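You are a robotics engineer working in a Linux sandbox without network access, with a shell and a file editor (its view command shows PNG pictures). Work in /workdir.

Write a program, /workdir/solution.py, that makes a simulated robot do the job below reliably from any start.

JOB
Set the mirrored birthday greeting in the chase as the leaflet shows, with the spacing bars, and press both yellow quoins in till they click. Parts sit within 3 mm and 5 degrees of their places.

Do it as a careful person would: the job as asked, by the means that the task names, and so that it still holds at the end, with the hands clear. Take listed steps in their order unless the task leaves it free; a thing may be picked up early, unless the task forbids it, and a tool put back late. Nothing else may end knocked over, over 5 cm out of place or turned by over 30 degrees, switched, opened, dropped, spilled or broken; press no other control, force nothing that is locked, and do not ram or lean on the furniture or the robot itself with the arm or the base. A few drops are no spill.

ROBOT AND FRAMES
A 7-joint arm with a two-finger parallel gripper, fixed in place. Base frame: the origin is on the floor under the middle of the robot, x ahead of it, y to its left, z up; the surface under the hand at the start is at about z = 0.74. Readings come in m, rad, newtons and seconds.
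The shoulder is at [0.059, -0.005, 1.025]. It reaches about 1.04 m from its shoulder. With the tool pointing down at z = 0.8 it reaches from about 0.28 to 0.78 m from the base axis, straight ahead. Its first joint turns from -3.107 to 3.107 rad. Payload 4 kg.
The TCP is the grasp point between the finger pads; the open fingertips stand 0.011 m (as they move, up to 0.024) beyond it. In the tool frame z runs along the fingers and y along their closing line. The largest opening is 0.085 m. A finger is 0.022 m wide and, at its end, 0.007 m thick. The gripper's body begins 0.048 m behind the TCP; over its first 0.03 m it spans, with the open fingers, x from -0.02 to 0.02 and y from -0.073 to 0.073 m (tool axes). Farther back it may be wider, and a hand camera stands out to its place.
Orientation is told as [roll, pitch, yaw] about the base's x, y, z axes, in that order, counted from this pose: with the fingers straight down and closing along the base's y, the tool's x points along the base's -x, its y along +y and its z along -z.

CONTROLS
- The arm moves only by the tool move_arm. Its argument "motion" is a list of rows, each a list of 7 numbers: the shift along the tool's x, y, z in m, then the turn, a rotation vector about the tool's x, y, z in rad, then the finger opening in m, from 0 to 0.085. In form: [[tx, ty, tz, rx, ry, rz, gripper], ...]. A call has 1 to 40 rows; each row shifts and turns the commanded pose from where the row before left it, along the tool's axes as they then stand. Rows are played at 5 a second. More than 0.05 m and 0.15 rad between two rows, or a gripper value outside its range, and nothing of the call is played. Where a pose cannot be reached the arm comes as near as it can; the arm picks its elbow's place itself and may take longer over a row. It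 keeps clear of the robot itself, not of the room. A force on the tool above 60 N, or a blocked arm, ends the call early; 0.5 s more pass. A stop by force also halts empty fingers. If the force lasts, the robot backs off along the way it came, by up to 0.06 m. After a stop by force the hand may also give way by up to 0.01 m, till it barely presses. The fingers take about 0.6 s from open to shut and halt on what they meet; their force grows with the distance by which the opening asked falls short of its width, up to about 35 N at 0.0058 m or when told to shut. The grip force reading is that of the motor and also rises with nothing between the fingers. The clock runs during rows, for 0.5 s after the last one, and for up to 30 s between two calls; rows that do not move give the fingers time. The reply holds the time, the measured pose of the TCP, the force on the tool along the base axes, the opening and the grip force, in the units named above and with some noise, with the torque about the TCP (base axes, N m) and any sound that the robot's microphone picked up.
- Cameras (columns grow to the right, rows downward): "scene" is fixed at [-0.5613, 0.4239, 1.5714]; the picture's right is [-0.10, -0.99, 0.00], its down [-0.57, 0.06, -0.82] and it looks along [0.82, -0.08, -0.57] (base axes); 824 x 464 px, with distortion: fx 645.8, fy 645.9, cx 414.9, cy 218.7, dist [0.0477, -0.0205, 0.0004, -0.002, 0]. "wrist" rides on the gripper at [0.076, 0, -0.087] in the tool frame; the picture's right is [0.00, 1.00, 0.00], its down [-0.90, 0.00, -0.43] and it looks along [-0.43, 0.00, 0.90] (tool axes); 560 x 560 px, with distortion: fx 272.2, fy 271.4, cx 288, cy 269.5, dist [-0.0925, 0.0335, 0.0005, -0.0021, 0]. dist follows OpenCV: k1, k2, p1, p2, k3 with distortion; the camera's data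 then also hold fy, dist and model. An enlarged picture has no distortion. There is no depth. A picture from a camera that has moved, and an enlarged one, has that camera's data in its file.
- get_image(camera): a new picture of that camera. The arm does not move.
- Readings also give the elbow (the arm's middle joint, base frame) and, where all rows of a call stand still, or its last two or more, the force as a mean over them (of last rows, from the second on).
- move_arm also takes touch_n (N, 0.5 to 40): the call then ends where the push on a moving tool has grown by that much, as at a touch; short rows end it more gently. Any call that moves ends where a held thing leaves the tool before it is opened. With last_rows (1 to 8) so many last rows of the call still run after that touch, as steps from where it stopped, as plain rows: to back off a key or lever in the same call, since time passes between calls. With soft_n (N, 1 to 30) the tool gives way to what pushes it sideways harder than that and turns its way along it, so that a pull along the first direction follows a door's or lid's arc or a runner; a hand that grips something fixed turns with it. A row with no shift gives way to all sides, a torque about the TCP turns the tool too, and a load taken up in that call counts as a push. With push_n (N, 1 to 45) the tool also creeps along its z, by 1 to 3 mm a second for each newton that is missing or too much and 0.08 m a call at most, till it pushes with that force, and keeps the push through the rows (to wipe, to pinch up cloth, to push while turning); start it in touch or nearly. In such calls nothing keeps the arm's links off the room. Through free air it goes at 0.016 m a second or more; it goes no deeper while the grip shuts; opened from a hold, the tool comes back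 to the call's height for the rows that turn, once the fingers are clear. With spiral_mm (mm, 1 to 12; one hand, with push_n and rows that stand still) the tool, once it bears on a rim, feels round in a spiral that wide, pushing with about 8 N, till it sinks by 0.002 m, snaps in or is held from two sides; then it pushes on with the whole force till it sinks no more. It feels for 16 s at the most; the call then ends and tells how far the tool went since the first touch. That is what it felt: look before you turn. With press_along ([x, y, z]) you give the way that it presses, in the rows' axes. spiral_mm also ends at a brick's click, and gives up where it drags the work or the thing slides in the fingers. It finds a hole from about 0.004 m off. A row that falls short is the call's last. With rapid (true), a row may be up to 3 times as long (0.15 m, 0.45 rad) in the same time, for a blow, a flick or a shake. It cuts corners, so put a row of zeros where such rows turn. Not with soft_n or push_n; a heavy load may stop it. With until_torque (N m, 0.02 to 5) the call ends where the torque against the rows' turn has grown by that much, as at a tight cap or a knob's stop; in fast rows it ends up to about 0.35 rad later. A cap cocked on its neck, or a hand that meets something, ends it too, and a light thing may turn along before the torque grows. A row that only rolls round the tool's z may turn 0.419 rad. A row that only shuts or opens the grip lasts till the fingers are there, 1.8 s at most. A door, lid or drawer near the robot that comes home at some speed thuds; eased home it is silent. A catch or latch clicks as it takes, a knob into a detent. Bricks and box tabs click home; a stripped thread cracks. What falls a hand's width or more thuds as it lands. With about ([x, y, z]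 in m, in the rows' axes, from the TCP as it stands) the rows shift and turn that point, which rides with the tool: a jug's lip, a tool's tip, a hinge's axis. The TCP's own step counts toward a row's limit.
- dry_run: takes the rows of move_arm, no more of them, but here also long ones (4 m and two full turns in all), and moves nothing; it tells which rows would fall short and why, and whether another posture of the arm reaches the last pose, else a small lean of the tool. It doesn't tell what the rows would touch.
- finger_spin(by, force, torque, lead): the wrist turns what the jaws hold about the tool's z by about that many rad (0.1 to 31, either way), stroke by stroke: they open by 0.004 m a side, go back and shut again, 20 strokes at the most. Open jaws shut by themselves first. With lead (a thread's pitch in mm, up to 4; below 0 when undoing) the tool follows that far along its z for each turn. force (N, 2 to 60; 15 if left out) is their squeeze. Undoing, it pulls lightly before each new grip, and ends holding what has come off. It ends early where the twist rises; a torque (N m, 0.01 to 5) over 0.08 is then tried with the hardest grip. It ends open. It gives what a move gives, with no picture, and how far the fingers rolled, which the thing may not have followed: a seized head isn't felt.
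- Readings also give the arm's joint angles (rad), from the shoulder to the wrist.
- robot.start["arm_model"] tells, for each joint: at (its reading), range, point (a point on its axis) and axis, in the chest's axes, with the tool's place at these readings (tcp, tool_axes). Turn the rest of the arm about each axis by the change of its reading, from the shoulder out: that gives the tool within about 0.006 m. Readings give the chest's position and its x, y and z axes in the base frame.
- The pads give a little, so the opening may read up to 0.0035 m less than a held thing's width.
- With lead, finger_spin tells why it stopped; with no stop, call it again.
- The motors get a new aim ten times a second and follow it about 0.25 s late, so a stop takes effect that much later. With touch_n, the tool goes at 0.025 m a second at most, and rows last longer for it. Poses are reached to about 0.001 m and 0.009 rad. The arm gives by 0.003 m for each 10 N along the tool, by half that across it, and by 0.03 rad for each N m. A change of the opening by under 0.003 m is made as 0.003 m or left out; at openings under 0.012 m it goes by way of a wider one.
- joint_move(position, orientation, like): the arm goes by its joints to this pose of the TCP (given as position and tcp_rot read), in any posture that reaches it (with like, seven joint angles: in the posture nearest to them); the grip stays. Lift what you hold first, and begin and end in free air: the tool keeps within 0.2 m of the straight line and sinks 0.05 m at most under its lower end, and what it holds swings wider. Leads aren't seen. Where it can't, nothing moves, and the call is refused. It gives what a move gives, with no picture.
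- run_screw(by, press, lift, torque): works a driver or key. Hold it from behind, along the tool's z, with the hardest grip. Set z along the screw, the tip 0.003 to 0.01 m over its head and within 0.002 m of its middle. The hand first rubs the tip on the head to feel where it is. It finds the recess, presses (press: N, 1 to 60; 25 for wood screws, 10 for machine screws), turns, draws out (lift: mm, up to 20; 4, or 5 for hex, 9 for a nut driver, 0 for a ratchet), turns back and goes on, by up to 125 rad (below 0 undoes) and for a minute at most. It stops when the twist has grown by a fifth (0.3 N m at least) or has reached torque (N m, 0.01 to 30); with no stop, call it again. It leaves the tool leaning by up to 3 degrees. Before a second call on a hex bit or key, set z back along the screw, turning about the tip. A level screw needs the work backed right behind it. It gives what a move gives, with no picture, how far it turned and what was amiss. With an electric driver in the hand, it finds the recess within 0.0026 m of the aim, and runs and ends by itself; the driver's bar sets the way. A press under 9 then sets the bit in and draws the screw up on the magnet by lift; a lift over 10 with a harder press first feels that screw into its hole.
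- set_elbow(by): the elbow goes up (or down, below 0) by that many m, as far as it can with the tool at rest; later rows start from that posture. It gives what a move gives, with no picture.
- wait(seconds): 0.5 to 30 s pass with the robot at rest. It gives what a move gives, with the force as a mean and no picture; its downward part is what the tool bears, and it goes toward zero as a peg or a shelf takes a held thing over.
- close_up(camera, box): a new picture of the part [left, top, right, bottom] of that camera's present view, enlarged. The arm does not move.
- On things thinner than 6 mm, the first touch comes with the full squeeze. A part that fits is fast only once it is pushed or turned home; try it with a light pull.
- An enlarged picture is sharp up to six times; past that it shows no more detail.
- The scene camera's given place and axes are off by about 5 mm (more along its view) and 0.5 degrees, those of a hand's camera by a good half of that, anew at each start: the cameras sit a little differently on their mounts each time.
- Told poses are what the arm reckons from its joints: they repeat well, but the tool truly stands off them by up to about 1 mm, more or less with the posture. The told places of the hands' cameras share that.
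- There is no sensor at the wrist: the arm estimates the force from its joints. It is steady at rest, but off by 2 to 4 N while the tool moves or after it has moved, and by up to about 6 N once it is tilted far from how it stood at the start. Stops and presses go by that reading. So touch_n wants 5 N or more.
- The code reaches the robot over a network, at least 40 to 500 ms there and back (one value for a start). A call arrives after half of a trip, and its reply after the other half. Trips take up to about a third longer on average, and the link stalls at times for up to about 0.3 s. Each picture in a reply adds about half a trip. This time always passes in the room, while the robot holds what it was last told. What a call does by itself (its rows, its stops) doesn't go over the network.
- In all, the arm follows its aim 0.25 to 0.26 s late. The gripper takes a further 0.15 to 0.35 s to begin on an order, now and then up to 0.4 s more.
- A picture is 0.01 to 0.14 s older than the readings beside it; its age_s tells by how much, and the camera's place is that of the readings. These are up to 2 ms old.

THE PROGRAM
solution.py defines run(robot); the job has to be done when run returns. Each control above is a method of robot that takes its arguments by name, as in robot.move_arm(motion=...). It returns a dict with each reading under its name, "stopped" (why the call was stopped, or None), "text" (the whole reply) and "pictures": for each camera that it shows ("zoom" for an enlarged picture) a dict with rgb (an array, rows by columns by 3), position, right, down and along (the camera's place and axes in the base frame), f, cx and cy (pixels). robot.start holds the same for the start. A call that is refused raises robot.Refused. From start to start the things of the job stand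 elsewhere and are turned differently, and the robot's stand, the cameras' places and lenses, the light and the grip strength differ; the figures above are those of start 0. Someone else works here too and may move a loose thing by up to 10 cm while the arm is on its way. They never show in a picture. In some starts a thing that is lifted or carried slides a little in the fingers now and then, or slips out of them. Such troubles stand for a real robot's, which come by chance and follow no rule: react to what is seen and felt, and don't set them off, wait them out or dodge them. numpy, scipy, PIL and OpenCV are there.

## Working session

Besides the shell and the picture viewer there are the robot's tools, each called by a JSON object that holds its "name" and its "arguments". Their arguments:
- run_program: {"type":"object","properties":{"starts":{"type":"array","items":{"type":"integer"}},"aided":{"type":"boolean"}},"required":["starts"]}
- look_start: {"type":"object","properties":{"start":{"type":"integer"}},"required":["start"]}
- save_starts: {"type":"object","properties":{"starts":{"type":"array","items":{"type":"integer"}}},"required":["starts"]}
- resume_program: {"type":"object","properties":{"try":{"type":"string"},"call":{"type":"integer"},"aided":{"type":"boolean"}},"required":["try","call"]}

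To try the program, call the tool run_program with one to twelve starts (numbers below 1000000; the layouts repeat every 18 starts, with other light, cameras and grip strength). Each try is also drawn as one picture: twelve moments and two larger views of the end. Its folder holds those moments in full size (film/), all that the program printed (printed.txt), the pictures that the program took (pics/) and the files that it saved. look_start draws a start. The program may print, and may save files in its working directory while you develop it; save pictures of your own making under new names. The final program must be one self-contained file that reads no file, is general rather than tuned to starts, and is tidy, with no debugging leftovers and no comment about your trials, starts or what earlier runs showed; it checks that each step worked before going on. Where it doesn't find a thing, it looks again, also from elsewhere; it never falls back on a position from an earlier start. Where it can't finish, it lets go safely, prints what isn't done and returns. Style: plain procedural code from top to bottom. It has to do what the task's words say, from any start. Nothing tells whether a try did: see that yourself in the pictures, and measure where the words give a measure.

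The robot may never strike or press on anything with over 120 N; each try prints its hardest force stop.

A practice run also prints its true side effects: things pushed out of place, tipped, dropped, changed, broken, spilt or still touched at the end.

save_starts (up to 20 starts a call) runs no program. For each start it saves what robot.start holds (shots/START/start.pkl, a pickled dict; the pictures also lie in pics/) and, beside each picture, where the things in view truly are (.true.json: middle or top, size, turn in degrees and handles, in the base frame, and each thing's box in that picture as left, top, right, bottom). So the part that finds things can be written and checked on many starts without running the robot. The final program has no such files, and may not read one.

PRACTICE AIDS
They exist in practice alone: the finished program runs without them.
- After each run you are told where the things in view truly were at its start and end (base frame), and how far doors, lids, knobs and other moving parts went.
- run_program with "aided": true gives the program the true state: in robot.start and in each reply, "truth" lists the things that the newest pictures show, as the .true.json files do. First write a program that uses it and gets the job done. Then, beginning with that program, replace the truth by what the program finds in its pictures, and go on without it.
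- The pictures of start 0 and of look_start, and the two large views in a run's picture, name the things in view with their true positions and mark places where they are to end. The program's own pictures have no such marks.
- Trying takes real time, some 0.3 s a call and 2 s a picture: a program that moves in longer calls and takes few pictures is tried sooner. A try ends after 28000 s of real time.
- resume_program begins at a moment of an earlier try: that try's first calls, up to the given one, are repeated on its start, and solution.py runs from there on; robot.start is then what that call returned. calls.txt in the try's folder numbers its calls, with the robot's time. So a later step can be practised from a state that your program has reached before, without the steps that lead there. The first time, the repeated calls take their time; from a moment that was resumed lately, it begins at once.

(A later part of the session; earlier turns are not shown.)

```bash
cd /workdir/dev; ls -la; cat mk.sh; cat p0_head.py
```

```text
total 140
drwxr-xr-x 3 agent agent  4096 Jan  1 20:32 .
drwxr-xr-x 9 agent agent  4096 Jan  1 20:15 ..
-rw-r--r-- 1 agent agent 13730 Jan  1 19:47 cal.pkl
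-rw-r--r-- 1 agent agent   147 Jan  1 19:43 data.py
-rw-r--r-- 1 agent agent  1090 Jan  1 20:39 dbg.py
-rw-r--r-- 1 agent agent  2215 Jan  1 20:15 j_collect.py
-rwxr-xr-x 1 agent agent   154 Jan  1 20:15 mk.sh
-rw-r--r-- 1 agent agent   578 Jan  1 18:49 mont.py
-rw-r--r-- 1 agent agent  2040 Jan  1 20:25 off.py
drwxr-xr-x 2 agent agent  4096 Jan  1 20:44 old
-rw-r--r-- 1 agent agent 11202 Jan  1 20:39 p0_head.py
-rw-r--r-- 1 agent agent  9751 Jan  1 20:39 p2_vision.py
-rw-r--r-- 1 agent agent 14567 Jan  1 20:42 p3_search.py
-rw-r--r-- 1 agent agent  6143 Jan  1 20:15 p4_arm.py
-rw-r--r-- 1 agent agent  5228 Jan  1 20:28 p5_look.py
-rw-r--r-- 1 agent agent   782 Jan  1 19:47 t2.py
-rw-r--r-- 1 agent agent  1879 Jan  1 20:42 t3.py
-rw-r--r-- 1 agent agent   472 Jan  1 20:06 t4.py
-rw-r--r-- 1 agent agent   414 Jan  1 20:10 t5.py
-rw-r--r-- 1 agent agent   868 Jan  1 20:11 t6.py
-rw-r--r-- 1 agent agent   703 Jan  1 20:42 t7.py
-rw-r--r-- 1 agent agent  1643 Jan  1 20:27 t8.py
-rw-r--r-- 1 agent agent  1218 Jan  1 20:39 t9.py
#!/bin/bash
cd /workdir/dev
cat $(ls p[0-9]_*.py) "$@" > /workdir/solution.py && python3 -m py_compile /workdir/solution.py && wc -l /workdir/solution.py
"""Sets the mirrored greeting "HAPPY BIRTHDAY" in the printer's chase and locks it with the quoins.

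Lengths are in metres unless marked MM.  A pose is (R, p): axes as columns and a position, in the base
frame.  A box is (R, centre, half sizes).  The frame of the chase has its origin in the middle of the
chase, z up and the yellow marks on the -y wall; every part has those same axes when it is in place.
"""
from functools import lru_cache
from itertools import combinations, product

import cv2
import numpy as np
from scipy.spatial.transform import Rotation

MM = 0.001
X, Y, UP = LEVEL = np.eye(3)
S = {}  # what is known about the robot and the table


# ---------------------------------------------------------------- geometry

def turn(vector):
    return cv2.Rodrigues(np.asarray(vector, float))[0]


def turn_vector(R):
    return Rotation.from_matrix(R).as_rotvec()


def about_z(angle):
    return turn(angle * UP)


def dot(a, b):
    return np.einsum("...i,...i", a, b)


def norm(v):
    return np.sqrt(dot(v, v))


def unit(v):
    return v / np.maximum(norm(v), 1e-12)[..., None]


def wrap(angle):
    return (angle + np.pi) % (2 * np.pi) - np.pi


def ramp(value, zero, one):
    return np.minimum(np.maximum((value - zero) / (one - zero), 0), 1)


def turn_between(a, b):
    axis = np.cross(a, b)
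    return turn(unit(axis) * np.arctan2(norm(axis), a @ b))


def joined(outer, inner):
    return outer[0] @ inner[0], outer[1] + outer[0] @ inner[1]


def inverse(pose):
    return pose[0].T, -pose[1] @ pose[0]


def shifted(pose, shift):
    return pose[0], pose[1] + shift


def box_between(pose, low, high):
    low, high = np.minimum(low, high), np.maximum(low, high)
    return pose[0], pose[1] + pose[0] @ (low + high) / 2, (high - low) / 2


def stacked(boxes):
    return [np.array(column) for column in zip(*boxes)]


def gaps(boxes, others):
    """Table of the distances between two lists of boxes, by separating axes; below 0 they overlap."""
    (A, a, half_a), (B, b, half_b) = stacked(boxes), stacked(others)
    between = b[None] - a[:, None]
    table = np.maximum(
        (abs(between @ A) - half_a[:, None]).max(-1) - norm(half_b)[None],
        (abs(between.swapaxes(0, 1) @ B) - half_b[:, None]).max(-1).T - norm(half_a)[:, None])
    i, j = np.nonzero(table < 0.03)
    rows_a, rows_b = A[i].swapaxes(1, 2), B[j].swapaxes(1, 2)
    crossed = np.cross(rows_a[:, :, None], rows_b[:, None]).reshape(-1, 9, 3)
    axes = np.concatenate([rows_a, rows_b, unit(crossed + 1e-6 * rows_a[:, :1])], axis=1)
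    table[i, j] = (abs(axes @ between[i, j, :, None]) - abs(axes @ A[i]) @ half_a[i, :, None]
                   - abs(axes @ B[j]) @ half_b[j, :, None]).max((1, 2), initial=-1.0)
    return table


def hidden(points, eye, boxes):
    """Which points lie behind one of the boxes, seen from the eye."""
    R, centre, half = stacked(boxes)
    start = np.einsum("bi,bij->jb", eye - centre, R)[..., None]
    rays = R.transpose(2, 0, 1) @ (points - eye).T + 1e-12
    a, b = (-half.T[..., None] - start) / rays, (half.T[..., None] - start) / rays
    enter, leave = np.minimum(a, b).max(0), np.maximum(a, b).min(0)
    return ((enter < leave) & (leave > 0) & (enter < 1 - 1.5 * MM / norm(points - eye))).any(0)


def corners_of(box):
    return box[1] + np.array(list(product((-1, 1), repeat=3))) * box[2] @ box[0].T


def bottom(box):
    return box[1][2] - abs(box[0][2]) @ box[2]


# ---------------------------------------------------------------- the kit, as the leaflet shows it

def bowl(x, top, bottom, depth):
    t = np.linspace(0, np.pi, 9)
    return list(zip(x - depth * np.sin(t), (top + bottom + (top - bottom) * np.cos(t)) / 2))


def counter(stem, x, top, bottom, depth):
    return [(stem, top), *bowl(x, top, bottom, depth), (stem, bottom)]


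def both_halves(half):
    return half + [(-x, y) for x, y in half[::-1]]


def oblong(x0, x1, y0, y1):
    return [(x0, y0), (x1, y0), (x1, y1), (x0, y1)]


# Width of the block, outline of the raised letter and its holes, in mm.
TYPE = {
    "*": (30, both_halves([(0, 12.8), (3.4, 3.7), (13.1, 3.3), (5.5, -2.8), (8.1, -12.2), (0, -6.8)])),
    "H": (24, both_halves([(5.2, 3), (5.2, 15), (10.25, 15), (10.25, -15), (5.2, -15), (5.2, -2)])),
    "A": (27, both_halves([(3, 15), (11.75, -15), (7, -15), (4.6, -7.4)]), both_halves([(0, 9.8), (3.4, -2.7)])),
    "Y": (26, both_halves([(0, 2.4), (6.1, 15), (11.25, 15), (2.5, -2.6), (2.5, -15)])),
    "T": (20, both_halves([(8.25, 15), (8.25, 10.2), (2.05, 10.2), (2.05, -15)])),
    "I": (12, oblong(-3.25, 3.25, -15, 15)),
    "D": (25, counter(10.75, 1.2, 15, -15, 11.9), counter(5.9, 1.2, 10.2, -10.2, 6.6)),
    "P": (21, [(8.75, -15), *counter(8.75, -0.8, 15, -4.4, 8)[:-1], (4.3, -4.4), (4.3, -15)],
          counter(4.3, -0.8, 10.1, 0.4, 3.5)),
    "R": (23, [(9.75, -15), *counter(9.75, -0.8, 15, -3.8, 7.7)[:8], (-3.9, -2.8), (-9.75, -15), (-4.8, -15),
               (0.3, -3.8), (5.4, -3.8), (5.4, -15)], counter(5.4, -0.8, 10.1, 1, 3.3)),
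    "B": (22, [*counter(9.25, -1.2, 15, -1.2, 6.9)[:8], (-4.8, 0.8), *counter(9.25, -1.5, 2.2, -15, 7.75)[3:]],
          counter(4.8, -0.6, 10.4, 2.7, 3.2), counter(4.8, -1.2, -1.7, -10.4, 3.7)),
}
ROWS = ("*HAPPY*", "BIRTHDAY")
INSIDE = np.array([98.5, 57.6]) * MM  # half the opening of the chase
FLOOR = 6 * MM                        # its floor, over the table
MAT = 9 * MM                          # top of the mats, over the table
RIM, CREASE, MARK, TOP = range(4)     # edges: against the background, within one colour, round a marking, of a top
QUARTER_TURNS = [np.round(R) for R in Rotation.create_group("O").as_matrix()]


def edge_points(a, b):
    count = int(np.clip(round(norm(b - a) / (3 * MM)), 1, 14))
    return a + (np.arange(count)[:, None] + 0.7) / (count + 0.4) * (b - a)


def box_edges(half):
    edges = []
    for along in range(3):
        i, j = (along + 1) % 3, (along + 2) % 3
        for a, b in product((LEVEL[i], -LEVEL[i]), (LEVEL[j], -LEVEL[j])):
            ends = (a + b - LEVEL[along]) * half, (a + b + LEVEL[along]) * half
            edges += [(p, LEVEL[along], [2 * half[j] * a, 2 * half[i] * b], a + b, RIM) for p in edge_points(*ends)]
    return edges


def top_edges(polygon, height, sort, outward):
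    corners = np.c_[polygon, np.full(len(polygon), height)]
    following = np.roll(corners, -1, axis=0)
    sense = (-1 if outward else 1) * np.sign(np.cross(corners, following)[:, 2].sum())
    return [(p, unit(b - a), [UP, UP], sense * np.cross(UP, unit(b - a)), sort)
            for a, b in zip(corners, following) if norm(b - a) > MM for p in edge_points(a, b)]


def face_spots(half, faces):
    """Points spread over faces of a box, and the normals there."""
    ticks = [np.linspace(MM - h, h - MM, int(np.clip(h / MM, 4, 18))) for h in half]
    return stacked((spot, side * LEVEL[axis]) for axis, side in faces
                   for spot in product(*ticks[:axis], [side * half[axis]], *ticks[axis + 1:]))


def on_stamp(points):
    return 128 + 5 * points[..., :2] / MM


def make_shape(size, colour, marks=(), holes=(), lines=(), relief=0.0, either_way=False, shiny=False):
    """A box of one colour with markings on its top.  A shiny one shows its top only: its sides mirror the table."""
    half = np.array(size) * MM / 2
    marks, holes, lines = ([np.array(polygon) * MM for polygon in polygons] for polygons in (marks, holes, lines))
    edges = top_edges(oblong(-1, 1, -1, 1) * half[:2], half[2], TOP, True) if shiny else box_edges(half)
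    for polygons, sort, outward in ((marks, MARK, False), (holes, MARK, True), (lines, CREASE, False)):
        edges += [edge for polygon in polygons for edge in top_edges(polygon, half[2], sort, outward)]
    same = [R for R in QUARTER_TURNS if np.allclose(abs(R) @ half, half)
            and (R[2, 2] > 0 or not (marks or shiny)) and (R[0, 0] > 0 or not marks or either_way)]
    turns = [LEVEL]
    for R in [] if shiny or lines else QUARTER_TURNS:
        if not any(np.allclose(R @ twin, other) for twin in same for other in turns):
            turns.append(R)
    stamp = np.zeros((256, 256), np.float32)
    cv2.fillPoly(stamp, [np.int32(16 * on_stamp(polygon)) for polygon in marks + holes], 1, shift=4)
    shape = dict(zip(("points", "along", "faces", "away", "sort"), stacked(edges)))
    shape.update(zip(("spots", "normals"), face_spots(half, [(2, 1)] if shiny else product(range(3), (-1, 1)))))
    return dict(shape, half=half, colour=colour, drawn=marks + holes + lines, relief=relief * MM, same=same,
                turns=turns, stamp=cv2.GaussianBlur(stamp, (0, 0), 2))


SHAPES = {letter: make_shape((width, 36, 21), "wood", [outer], holes, relief=2, either_way=letter == "I")
          for letter, (width, outer, *holes) in TYPE.items()}
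SHAPES["brown bar"] = make_shape((179, 12, 14), "brown")
SHAPES["red bar"] = make_shape((16, 84, 14), "red")
SHAPES["silver bar"] = make_shape((195, 14, 14), "grey", shiny=True)
SHAPES["quoin"] = make_shape((48, 16, 17), "yellow", [oblong(-19, 19, -1.1, 1.1)], either_way=True)
SHAPES["chase"] = make_shape((225, 143.2, 20), "grey", [oblong(20, 72, -68.1, -61.1), oblong(-72, -20, -68.1, -61.1)],
                             lines=[oblong(-98.5, 98.5, -57.6, 57.6)], relief=0.8)
KIT = [*"".join(ROWS), "brown bar", "red bar", "silver bar", "quoin", "quoin"]


def body(kind, pose, raised=True):
    half = SHAPES[kind]["half"]
    return box_between(pose, -half, half + raised * SHAPES[kind]["relief"] * UP)


def chase_boxes(pose):
    half = SHAPES["chase"]["half"]
    boxes = [box_between(pose, -half, [*half[:2], FLOOR - half[2]])]
    for side in (-1, 1):
        boxes.append(box_between(pose, [side * INSIDE[0], -half[1], -half[2]], half * [side, 1, 1]))
        boxes.append(box_between(pose, [-half[0], side * INSIDE[1], -half[2]], half * [1, side, 1]))
    return boxes


# ---------------------------------------------------------------- the hand

DOWN = np.diag([-1.0, 1.0, -1.0])  # tool axes at roll = pitch = yaw = 0
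CAMERA_AT = np.array([0.076, 0.0, -0.087])
CAMERA_AXES = np.array([[0, -0.903, -0.43], [1, 0, 0], [0, -0.43, 0.903]])  # right, down and along, as columns
OPEN = 0.085
PAD = 7 * MM


def fingertip(opening):
    """How far the fingertips stand beyond the TCP."""
    return np.sqrt(0.0575 ** 2 - (opening / 2 - 0.0057) ** 2) - 0.033


def finger_boxes(pose, opening):
    """The two pads first, then the brackets and links behind them."""
    tip, inner = fingertip(opening), opening / 2
    pieces = ((0.011, 0.0, PAD, 0.0, 0.038), (0.011, PAD, 0.012, 0.012, 0.02), (0.013, PAD, 0.02, 0.02, 0.04),
              (0.02, 0.0, 0.03, 0.04, 0.07))
    return [box_between(pose, [-wide, side * (inner + y0), tip - z1], [wide, side * (inner + y1), tip - z0])
            for wide, y0, y1, z0, z1 in pieces for side in (-1, 1)]


def hand_boxes(pose, opening):
    return finger_boxes(pose, opening) + [
        box_between(pose, [-0.02, -0.073, -0.078], [0.02, 0.073, -0.048]),
        box_between(pose, [-0.042, -0.062, -0.13], [0.042, 0.062, -0.078]),
        box_between(pose, [-0.047, -0.047, -0.35], [0.047, 0.047, -0.13]),
        box_between(pose, [0.04, -0.048, -0.13], [0.102, 0.048, -0.076])]
```

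```bash
cd /workdir/dev; cat p2_vision.py
```

```text
# ---------------------------------------------------------------- pictures

STEPS = np.linspace(-1, 1, 21)


def view_of(picture, hand=()):
    """A picture with its camera, and a mask that leaves out the boxes of the fingers."""
    u, _, v = np.linalg.svd(np.array([picture[key] for key in ("right", "down", "along")]).T)
    told = u @ v, np.array(picture["position"], float)
    image = cv2.GaussianBlur(picture["rgb"].astype(np.float32), (0, 0), 0.7)
    view = {"image": image, "told": told, "pose": joined(told, S["mount"]),
            "f": picture["f"], "centre": np.array([picture["cx"], picture["cy"]])}
    view["mask"] = cv2.erode(uncovered(view, hand), np.ones((5, 5)), borderValue=0)
    return view


def uncovered(view, boxes):
    mask = np.ones(view["image"].shape[:2], np.uint8)
    for box in boxes:
        cv2.fillConvexPoly(mask, cv2.convexHull(np.int32(np.clip(project(view, corners_of(box)), -3000, 3000))), 0)
    return mask


def project(view, points):
    R, eye = view["pose"]
    q = (points - eye) @ R
    return q[..., :2] / np.maximum(q[..., 2:], 1e-3) * view["f"] + view["centre"]


def framed(view, pixels):
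    return sample(view["mask"], pixels if pixels.ndim == 3 else pixels[None]).reshape(pixels.shape[:-1]) > 0


def sample(image, pixels):
    return cv2.remap(image, pixels.astype(np.float32), None, cv2.INTER_LINEAR, borderMode=cv2.BORDER_REPLICATE)


def tint(rgb):
    logs = np.log(rgb + 4)
    return logs[..., :2] - logs[..., 1:]


def table_tint(view):
    """The colour cast of a picture: that of its bright, nearly grey surfaces."""
    light, tints = view["image"].mean(-1), tint(view["image"])
    return np.median(tints[(light > np.percentile(light, 55)) & (abs(tints).max(-1) < 0.2)], axis=0)


def likeness(rgb, colour):
    """How much pixels look like one of the colours of the kit, from 0 to 1, whatever their brightness."""
    tints = tint(rgb) - S["white"].astype(np.float32)
    red, yellow = tints[..., 0], tints[..., 1]
    redder_than_wood = red - 0.05 - 0.35 * yellow
    if colour == "wood":
        return ramp(yellow, 0.07, 0.2) * ramp(yellow, 0.65, 0.52) * ramp(abs(redder_than_wood), 0.16, 0.08)
    if colour == "yellow":
        return ramp(yellow, 0.3, 0.55) * ramp(redder_than_wood, 0.0, -0.06)
    if colour == "red":
        return ramp(red - yellow, 0.2, 0.42)
    if colour == "brown":
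        return ramp(redder_than_wood, 0.04, 0.11) * ramp(yellow, 0.03, 0.11) * ramp(red - yellow, 0.35, 0.22)
    if colour == "green":
        return ramp(red, -0.07, -0.13) * ramp(yellow, -0.08, -0.02)
    return ramp(abs(red), 0.14, 0.07) * ramp(abs(yellow + 0.03), 0.18, 0.1)


def outline(shape, pose, view, boxes):
    """The edge points that a view shows, the way across each edge away from the shape's colour, and their sorts."""
    R, centre = pose
    eye = view["pose"][1]
    rays = unit((eye - centre) @ R - shape["points"])
    widths = dot(shape["faces"], rays[:, None])
    across = unit(np.cross(shape["along"], rays))
    across *= np.sign(dot(across, shape["away"]))[:, None]
    on_box = shape["sort"] == RIM
    crease = on_box & (widths.min(-1) > max(MM, 3 * norm(eye - centre) / view["f"]))
    shown = np.where(on_box, crease | (widths[:, 0] * widths[:, 1] < 0), widths[:, 0] > 0.3)
    raised = (shape["sort"] == MARK) & (dot(rays, shape["away"]) > 0)
    points = (shape["points"] + shape["relief"] * raised[:, None] * UP) @ R.T + centre
    shown &= framed(view, project(view, points))
    if boxes and shown.any():
        shown[shown] = ~hidden(points[shown], eye, boxes)
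    return points[shown], across[shown] @ R.T, np.where(crease, CREASE, shape["sort"])[shown]


def find_edges(shape, pose, view, radius, boxes):
    """Searches across the expected edges.  Gives for each point the offset of the best edge and how well it suits."""
    points, across, sort = outline(shape, pose, view, boxes)
    if len(points) < 4:
        return None
    pixel = norm(view["pose"][1] - pose[1]) / view["f"]
    step = max(radius / 7, 0.5 * pixel)
    middle = project(view, points)
    ends = project(view, points + 10 * step * across) - middle
    rgb = sample(view["image"], middle[:, None] + STEPS[:, None] * ends[:, None])
    slope = norm(rgb[:, 3:-1] - rgb[:, 1:-3]) / (rgb.mean((1, 2))[:, None] + 20)
    own = likeness(rgb, shape["colour"])
    own = np.pad(own, ((0, 0), (2, 2)), mode="edge")
    inside, outside = own[:, :-8], own[:, 8:]
    sort_ = sort[:, None]
    suits = inside * np.where(sort_ == MARK, 1 - outside, np.where(sort_ == CREASE, 0.5 * outside, 1 - 0.6 * outside))
    offsets = np.arange(-8, 9) * step
    best = np.argmax((slope * (0.1 + suits) * np.exp(-0.5 * (offsets / radius) ** 2))[:, 1:-1], axis=1) + 1
    rows = np.arange(len(best))
    for _ in range(2):
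        best = np.clip(best + np.argmax(slope[rows[:, None], best[:, None] + [-1, 0, 1]], axis=1) - 1, 1, 15)
    a, b, c = (slope[rows, best + k] for k in (-1, 0, 1))
    offset = offsets[best] + step * np.clip(0.5 * (a - c) / np.minimum(a - 2 * b + c, -1e-6), -1, 1)
    colour = np.where(sort == MARK, suits[rows, best], inside[rows, best])
    return points, across, offset, ramp(b, 0.02, 0.12) * (0.1 + 0.9 * colour), sort


def edge_equations(shape, pose, view, radius, boxes):
    """Weighted equations for a shift and turn of the shape that would bring its edges onto those seen."""
    found = find_edges(shape, pose, view, radius, boxes)
    if found is None:
        return np.zeros((0, 6)), np.zeros(0)
    points, across, offset, merit, sort = found
    weight = np.sqrt(merit * np.where(sort == CREASE, 0.4, 1) / (1 + (3 * offset / radius) ** 2)) / radius
    return np.c_[across, np.cross(points - pose[1], across)] * weight[:, None], offset * weight


def stiffness(spread, axes=LEVEL):
    return np.kron(np.eye(2), axes.T) / np.array(spread)[:, None]


FREE = stiffness([0.02, 0.02, 0.02, 1, 1, 1])
LYING = stiffness([0.02, 0.02, 1e-5, 1e-4, 1e-4, 1])
WIDE, NEAR, FINE = (4, 4, 3, 3, 2, 2, 1.4, 1, 1), (2.5, 2, 1.4, 1, 0.7, 0.7), (1, 0.7, 0.7)


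def fit(kind, pose, views, radii, held_by=FREE, boxes=()):
    """Moves a pose until the edges of the shape lie on those in the views; held_by ties it to where it began."""
    (R, centre), boxes = pose, list(boxes)
    for radius in radii:
        rows = [edge_equations(SHAPES[kind], (R, centre), view, radius * MM, boxes) for view in views]
        back = np.r_[pose[1] - centre, turn_vector(pose[0] @ R.T)]
        A = np.vstack([row[0] for row in rows] + [held_by, 2 * FREE])
        b = np.concatenate([row[1] for row in rows] + [held_by @ back, np.zeros(6)])
        change = np.linalg.solve(A.T @ A, A.T @ b)
        R, centre = turn(change[3:]) @ R, centre + change[:3]
    return R, centre


def calibrate(pose, views, radii, held_by):
    """Fits the chase and the mounting of the hand's camera together."""
    (R, centre), mount = pose, S["mount"]
    for radius in radii:
        A = [np.c_[held_by, np.zeros((6, 6))], np.c_[np.zeros((6, 6)), stiffness([0.004] * 3 + [0.01] * 3)]]
        b = [held_by @ np.r_[pose[1] - centre, turn_vector(pose[0] @ R.T)],
             -A[1][:, 6:] @ np.r_[mount[1], turn_vector(mount[0])]]
        for view in views:
            rows, wanted = edge_equations(SHAPES["chase"], (R, centre), view, radius * MM, [])
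            axes, eye = view["pose"]
            about_eye = rows[:, 3:] + np.cross(centre - eye, rows[:, :3])
            A.append(np.c_[rows, -rows[:, :3] @ axes, -about_eye @ axes])
            b.append(wanted)
        change = np.linalg.lstsq(np.vstack(A), np.concatenate(b), rcond=None)[0]
        R, centre = turn(change[3:6]) @ R, centre + change[:3]
        S["mount"] = mount = joined(mount, (turn(change[9:]), change[6:9]))
        for view in views:
            view["pose"] = joined(view["told"], mount)
    return R, centre


def match(kind, pose, views, boxes=()):
    """The share of the outline and of the markings that the views bear out; the ends of a bar count most."""
    shape, borne, total = SHAPES[kind], 0.0, 2.0
    lengthwise = pose[0][:, np.argmax(shape["half"])]
    for view in views:
        play = 0.3 * MM + 0.001 * norm(view["pose"][1] - pose[1])
        found = find_edges(shape, pose, view, 1.5 * play, list(boxes))
        if found:
            _, across, offset, merit, sort = found
            weight = np.where(sort == CREASE, 0.3, 1) * (1 + abs(across @ lengthwise) * ("bar" in kind))
            borne += weight @ (merit * np.exp(-0.5 * (offset / play) ** 2))
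            total += weight.sum()
    return borne / total


def misfit(kind, pose, views, boxes=()):
    """The share of the faces in view that lack the shape's colour, or that have it where the marking should be."""
    shape, (R, centre), wrong, total = SHAPES[kind], pose, 0.0, 1e-9
    for view in views:
        rays = unit((view["pose"][1] - centre) @ R - shape["spots"])
        facing = dot(rays, shape["normals"])
        points = shape["spots"] @ R.T + centre
        pixels = project(view, points)
        shown = (facing > 0.2) & framed(view, pixels)
        if shown.any() and boxes:
            shown[shown] = ~hidden(points[shown], view["pose"][1], boxes)
        if shown.any():
            up_to_relief = np.array([0, 0.5, 1])[:, None, None] * shape["relief"] * rays[shown] / np.maximum(rays[shown, 2:], 0.2)
            marked = sample(shape["stamp"], on_stamp(shape["spots"][shown] + up_to_relief)).max(0) * (shape["normals"][shown, 2] > 0)
            own = ramp(likeness(sample(view["image"], pixels[None, shown]), shape["colour"])[0], 0.1, 0.5)
            weight = facing[shown] * (2 * marked - 1) ** 2
            wrong += weight @ abs(own + marked - 1)
            total += weight.sum()
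    return wrong / total
```

```bash
cd /workdir/dev; cat p3_search.py
```

```text
# ---------------------------------------------------------------- searching pictures for things

CELL = 1.5 * MM
SURE, PLAUSIBLE = 0.55, 0.2  # merits of a fit


def colour_map(view, colour, known):
    """How much each pixel has a colour, and which pixels are neither fingers nor one of the known boxes."""
    blur = 0.6 * MM * view["f"] / (view["pose"][1][2] - S["table"])
    image = cv2.GaussianBlur(view["image"], (0, 0), blur)
    if colour == "grey":
        slopes = np.gradient(np.log(image + 10), axis=(0, 1))
        value = ramp(norm(np.hypot(*slopes)) * blur, 0.008, 0.07)
    else:
        value = ramp(likeness(image, colour), 0.05, 0.7)
    return value, view["mask"] * uncovered(view, known)


def level_grid(middle, count, cell, height):
    ticks = (np.arange(count) - (count - 1) / 2) * cell
    return np.stack([*np.meshgrid(middle[0] + ticks, middle[1] + ticks), np.full((count, count), height)], -1)


def plan_of(views, maps, grid):
    """The mean of the views' colour maps at the points of a grid, where more than one view holds them."""
    total, count = np.zeros((2, *grid.shape[:2]), np.float32)
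    for view, (value, unknown) in zip(views, maps):
        pixels = project(view, grid)
        total += sample(value * unknown, pixels) * framed(view, pixels)
        count += framed(view, pixels)
    return total / np.maximum(count, 1) * (count >= min(2, len(views)))


def peaks(answer, least, width):
    return list(zip(*np.nonzero((answer > least) & (answer == cv2.dilate(answer, np.ones((width, width)))))))


def template(kind, R):
    """Weights that answer to the top of a level shape in a plan of its colour (of edges, if it is grey)."""
    half, drawn = SHAPES[kind]["half"][:2], SHAPES[kind]["drawn"]
    reach = np.ceil(abs(R[:2, :2]) @ half / CELL).astype(int) + 4

    def mask(polygons, width=0):
        canvas = np.zeros(2 * reach[::-1] + 1, np.uint8)
        corners = [np.int32((polygon @ R[:2, :2].T / CELL + reach) * 16) for polygon in polygons]
        if width:
            cv2.polylines(canvas, corners, True, 1, width, shift=4)
        else:
            cv2.fillPoly(canvas, corners, 1, shift=4)
        return np.float32(canvas / canvas.sum())

    def grown(length):
        return [oblong(-1, 1, -1, 1) * (half + length)]

    if SHAPES[kind]["colour"] == "grey":
        return 1.2 * (mask(grown(0) + drawn, 1) - mask(grown(-4 * MM) + grown(5 * MM), 1))
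    return mask(grown(-CELL)) - 0.8 * mask(grown(4.5 * MM), 2)


def level_poses(kind, views, maps, middle, span, levels):
    """Rough poses of a bar or the chase in a square, the likeliest first."""
    half, found, kept = SHAPES[kind]["half"], [], []
    grids = [level_grid(middle, int(span / CELL), CELL, level + 2 * half[2]) for level in levels]
    plans = [(grid, plan) for grid in grids for plan in [plan_of(views, maps, grid)] if plan.sum() > 100]
    for angle in np.arange(0, np.pi, 4.5 * MM / norm(half)) if plans else ():
        weights = template(kind, about_z(angle))
        for grid, plan in plans:
            answer = cv2.filter2D(plan, -1, weights, borderType=cv2.BORDER_CONSTANT)
            found += [(answer[at], angle, grid[at] - half[2] * UP) for at in peaks(answer, 0.25, 15)]
    for _, angle, centre in sorted(found, key=lambda guess: -guess[0]):
        if len(kept) < 5 and not any(norm(centre - other) < 8 * MM and abs(angle - its) < 0.15 for its, other in kept):
            kept.append((angle, centre))
    return [(about_z(angle + spin), centre) for angle, centre in kept for spin in (0, np.pi)[:1 + (kind == "chase")]]


def patches_of(views, maps, middle, span):
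    """The middles of patches of a colour that have the size of a block, the strongest first."""
    grid = level_grid(middle, int(span / CELL), CELL, S["table"] + 0.02)
    plan = cv2.morphologyEx(plan_of(views, maps, grid), cv2.MORPH_CLOSE, np.ones((9, 9)))
    broad = cv2.morphologyEx(cv2.GaussianBlur(plan, (0, 0), 4), cv2.MORPH_OPEN, np.ones((37, 37)))
    answer = cv2.GaussianBlur(cv2.morphologyEx(plan - broad, cv2.MORPH_OPEN, np.ones((5, 5))), (0, 0), 4)
    return [grid[at] for at in sorted(peaks(answer, 0.4, 13), key=lambda at: -answer[at])]


@lru_cache(maxsize=None)
def ways_to_lie(kind):
    """Turns in which a small part may lie, level or leaning; its unmarked spots so turned; their faces and areas."""
    shape, compass = SHAPES[kind], [about_z(step * np.pi / 12) for step in range(24)]
    leans = [LEVEL] + [turn(0.42 * about_z(step * np.pi / 3)[0]) for step in range(6)]
    turns = np.array([lean @ R for lean in leans for R in compass]
                     + [R @ turn(axis * np.pi) for axis in (X / 2, Y / 2, X) for R in compass], np.float32)
    area = np.prod(shape["half"]) / (abs(shape["normals"]) @ shape["half"]) / (shape["normals"] @ shape["normals"].T > 0).sum(0)
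    plain = (shape["normals"][:, 2] < 1) | (sample(shape["stamp"], on_stamp(shape["spots"][None]))[0] < 0.4)
    return turns, turns @ np.float32(shape["spots"][plain].T), np.float32(shape["normals"][plain].T * area[plain])


def small_poses(kinds, views, maps, middle, highest):
    """Rough kinds and poses of a small part near a point: those that explain most of its colour in the views."""
    cell, size, play = 2.5 * MM, 24, 9
    heights = np.arange(S["table"] + 7 * MM, highest + 0.02, 3.5 * MM)
    gains = dict.fromkeys(kinds, 0)
    for view, (value, unknown) in zip(views, maps):
        ray, gain = np.float32(unit(view["pose"][1] - middle)), (2 * value - 1) * unknown
        plans = np.array([sample(gain, project(view, level_grid(middle, size + play - 1, cell, z))) for z in heights])
        windows = np.lib.stride_tricks.sliding_window_view(plans, (size, size), (1, 2)).reshape(-1, size * size)
        for kind in gains:
            turns, spots, faces = ways_to_lie(kind)
            at = np.clip((spots[:, :2] - spots[:, 2:] * (ray[:2] / ray[2])[:, None]) / cell + size / 2, 0, size - 1).astype(int)
            index = (np.arange(len(turns))[:, None] * size + at[:, 1]) * size + at[:, 0]
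            shown = np.bincount(index.ravel(), np.maximum(ray @ turns @ faces, 0).ravel(), len(turns) * size * size)
            gains[kind] = gains[kind] + np.float32(shown.reshape(len(turns), -1)) @ windows.T
    centres = np.array([level_grid(middle, play, cell, z) for z in heights]).reshape(-1, 3)
    found = []
    for kind, gain in gains.items():
        turns = ways_to_lie(kind)[0]
        foot = centres[:, 2] - (abs(turns[:, 2]) @ SHAPES[kind]["half"])[:, None]
        gain = gain * (foot > S["table"] - 3 * MM) * (foot < highest + 3 * MM)
        for group in (turns[:, 2, 2] > 0.95, abs(turns[:, 2, 2] - 0.9) < 0.05, turns[:, 2, 2] < 0.5):
            i, j = np.unravel_index(np.argmax(gain * group[:, None]), gain.shape)
            found.append((gain[i, j], kind, (turn(turn_vector(turns[i])), centres[j])))
    return [guess[1:] for guess in sorted(found, key=lambda guess: -guess[0])[:5]]


def is_upright(kind, R):
    return max(R[2] @ twin[:, 2] for twin in SHAPES[kind]["same"]) > 0.72


def in_view(kind, pose, views):
    """The share of a thing's corners that at least two of the views frame."""
    corners = corners_of(body(kind, pose))
    return (sum(framed(view, project(view, corners)) for view in views) >= min(2, len(views))).mean()


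def appraised(kind, pose, views, radii, boxes):
    """A thing fitted to the views, with its merit from 0 to 1; lying the right way up is the likelier case."""
    boxes = near(boxes, pose[1], SHAPES[kind]["half"].max() + 0.03)
    pose = fit(kind, pose, views, radii, boxes=boxes)
    merit = match(kind, pose, views, boxes) * (kind == "chase" or ramp(misfit(kind, pose, views, boxes), 0.55, 0.0))
    merit *= 1.0 if is_upright(kind, pose[0]) else 0.93 if pose[0][2, 2] > -0.7 else 0.85
    merit *= ramp(bottom(body(kind, pose)) - S["table"], -0.012, -0.005) * ramp(in_view(kind, pose, views), 0.2, 0.7)
    return {"kind": kind, "pose": pose, "merit": merit}


def is_sure(thing):
    """A bare or narrow face also fits a part of a larger block, so it has to fit better to convince."""
    plain = thing["kind"] == "I" or not is_upright(thing["kind"], thing["pose"][0])
    return thing["merit"] > SURE + 0.1 * plain


def best_of(things):
    return max(things, key=lambda thing: thing["merit"])


def reconsidered(thing, kinds, views, boxes):
    """The best reading of a box that was found: of all the kinds, and their turns, that would about fill it."""
    (R, centre), shape = thing["pose"], SHAPES[thing["kind"]]
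    close, readings = near(boxes, centre, shape["half"].max() + 0.03), []
    for kind in sorted({thing["kind"], *kinds}):
        for Q in SHAPES[kind]["turns"]:
            change = abs(Q) @ SHAPES[kind]["half"] - shape["half"]
            if SHAPES[kind]["colour"] == shape["colour"] and abs(change).max() < 2.8 * MM:
                readings.append((misfit(kind, (R @ Q, centre), views, close) + 10 * norm(change), kind, R @ Q))
    readings.sort(key=lambda reading: reading[0])
    return best_of([thing] + [appraised(kind, (Q, centre), views, NEAR, boxes) for _, kind, Q in readings[:4]])


def identified(guesses, kinds, views, boxes):
    """The best thing that comes of some rough kinds and poses."""
    things = []
    for kind, pose in guesses:
        things.append(appraised(kind, pose, views, WIDE, boxes))
        if is_sure(things[-1]) and kind != "chase":
            break
    thing = best_of(things)
    return reconsidered(thing, kinds, views, boxes) if thing["merit"] > 0.1 else thing


def bodies(things):
    return [body(thing["kind"], thing["pose"]) for thing in things]


def overlaps(kind, pose, boxes, depth=3 * MM):
    return bool(boxes) and gaps([body(kind, pose, False)], boxes).min() < -depth


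def search(kinds, views, middle, span, levels, fixtures, known):
    """Things of these kinds in a square, apart from the known ones; fixtures and known things are boxes."""
    found = []
    for colour in ("red", "brown", "yellow", "wood", "grey"):
        wanted, tried = sorted({kind for kind in kinds if SHAPES[kind]["colour"] == colour}), []
        for _ in range(2 if colour in ("wood", "yellow") else 1) if wanted else ():
            maps = [colour_map(view, colour, known + bodies(filter(is_sure, found))) for view in views]
            if "bar" in wanted[0]:
                groups = [[(wanted[0], pose) for pose in level_poses(wanted[0], views, maps, middle, span, levels)]]
            else:
                points = [point for point in patches_of(views, maps, middle, span)
                          if not near(S["tall"], point, 5 * MM) and all(norm(point - other) > 0.01 for other in tried)]
                tried += points
                groups = (small_poses(wanted, views, maps, point, max(levels)) for point in points)
            for guesses in filter(None, groups):
                found.append(identified(guesses, wanted, views, fixtures + known + bodies(filter(is_sure, found))))
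    return found


def without_clashes(things, boxes):
    """The plausible things, the best first, but for those that would stand inside a better one or a box."""
    kept = []
    for thing in sorted(things, key=lambda thing: -thing["merit"]):
        if thing["merit"] > PLAUSIBLE and not overlaps(thing["kind"], thing["pose"], boxes + bodies(kept), 4 * MM):
            kept.append(thing)
    return kept


def near(boxes, point, distance):
    return [box for box in boxes if norm(np.maximum(abs((point - box[1]) @ box[0]) - box[2], 0)) < distance]


def find_mats(views, middle, span):
    cell = span / 400
    grid = level_grid(middle, 400, cell, S["table"] + MAT)
    plan = plan_of(views, [colour_map(view, "green", []) for view in views], grid)
    green = cv2.morphologyEx(np.uint8(plan > 0.55), cv2.MORPH_OPEN, np.ones((3, 3)))
    green = cv2.morphologyEx(green, cv2.MORPH_CLOSE, np.ones((int(0.045 / cell),) * 2))
    mats = []
    for contour in sorted(cv2.findContours(green, cv2.RETR_EXTERNAL, cv2.CHAIN_APPROX_SIMPLE)[0], key=cv2.contourArea)[::-1]:
        centre, size, angle = cv2.minAreaRect(contour)
        if cv2.contourArea(contour) * cell ** 2 > 0.008 and max(size) * cell < 0.33:
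            mats.append((about_z(np.radians(angle)), grid[0, 0] + [*np.multiply(centre, cell), -MAT / 2],
                         np.array([*np.multiply(size, cell / 2) + 4 * MM, MAT / 2])))
    return mats[:2]


def raised_points(views):
    """Features that two views share, where they stand well above the table."""
    sift, features, points = cv2.SIFT_create(contrastThreshold=0.015), [], []
    for view in views:
        keys, codes = sift.detectAndCompute(np.uint8(view["image"].mean(-1)), view["mask"])
        rays = np.c_[(cv2.KeyPoint_convert(keys) - view["centre"]) / view["f"], np.ones(len(keys))]
        features.append((view["pose"][1], unit(rays @ view["pose"][0].T), codes))
    for (a, rays_a, codes_a), (b, rays_b, codes_b) in combinations(features, 2):
        for best, second in cv2.BFMatcher().knnMatch(codes_a, codes_b, k=2):
            u, v = rays_a[best.queryIdx], rays_b[best.trainIdx]
            lengths = np.linalg.lstsq(np.c_[u, -v], b - a, rcond=None)[0]
            p, q = a + lengths[0] * u, b + lengths[1] * v
            if best.distance < 0.8 * second.distance and norm(p - q) < 4 * MM and 0.04 < p[2] - S["table"] < 0.3:
                points.append(p)
    return np.array(points).reshape(-1, 3)


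def find_leaflet(views):
    """A box round the leaflet and its stand, from the plane that its print lies in."""
    points, dice = raised_points(views), np.random.default_rng(0)
    if len(points) < 12:
        return None
    trios = points[dice.integers(len(points), size=(400, 3))]
    normals = unit(np.cross(trios[:, 1] - trios[:, 0], trios[:, 2] - trios[:, 0]))
    close = (abs(points @ normals.T - (trios[:, 0] * normals).sum(-1)) < 4 * MM) & (norm(normals[:, :2]) > 0.3)
    points = points[close[:, np.argmax(close.sum(0))]]
    middle = np.median(points, axis=0)
    points = points[norm(points - middle) < 0.35]
    if len(points) < 12:
        return None
    normal = np.linalg.svd(points - points.mean(0), full_matrices=False)[2][2]
    normal *= np.sign(normal[2])
    across = unit(np.cross(UP, normal))
    pose = np.c_[across, np.cross(normal, across), normal], points.mean(0)
    low, high = np.percentile((points - pose[1]) @ across, [1, 99])
    foot = (S["table"] - pose[1][2]) / pose[0][2, 1]
    spare = max(0.03, (0.47 - high + low) / 2)
    return box_between(pose, [low - spare, foot, -0.15], [high + spare, foot + 0.33, 5 * MM])
```

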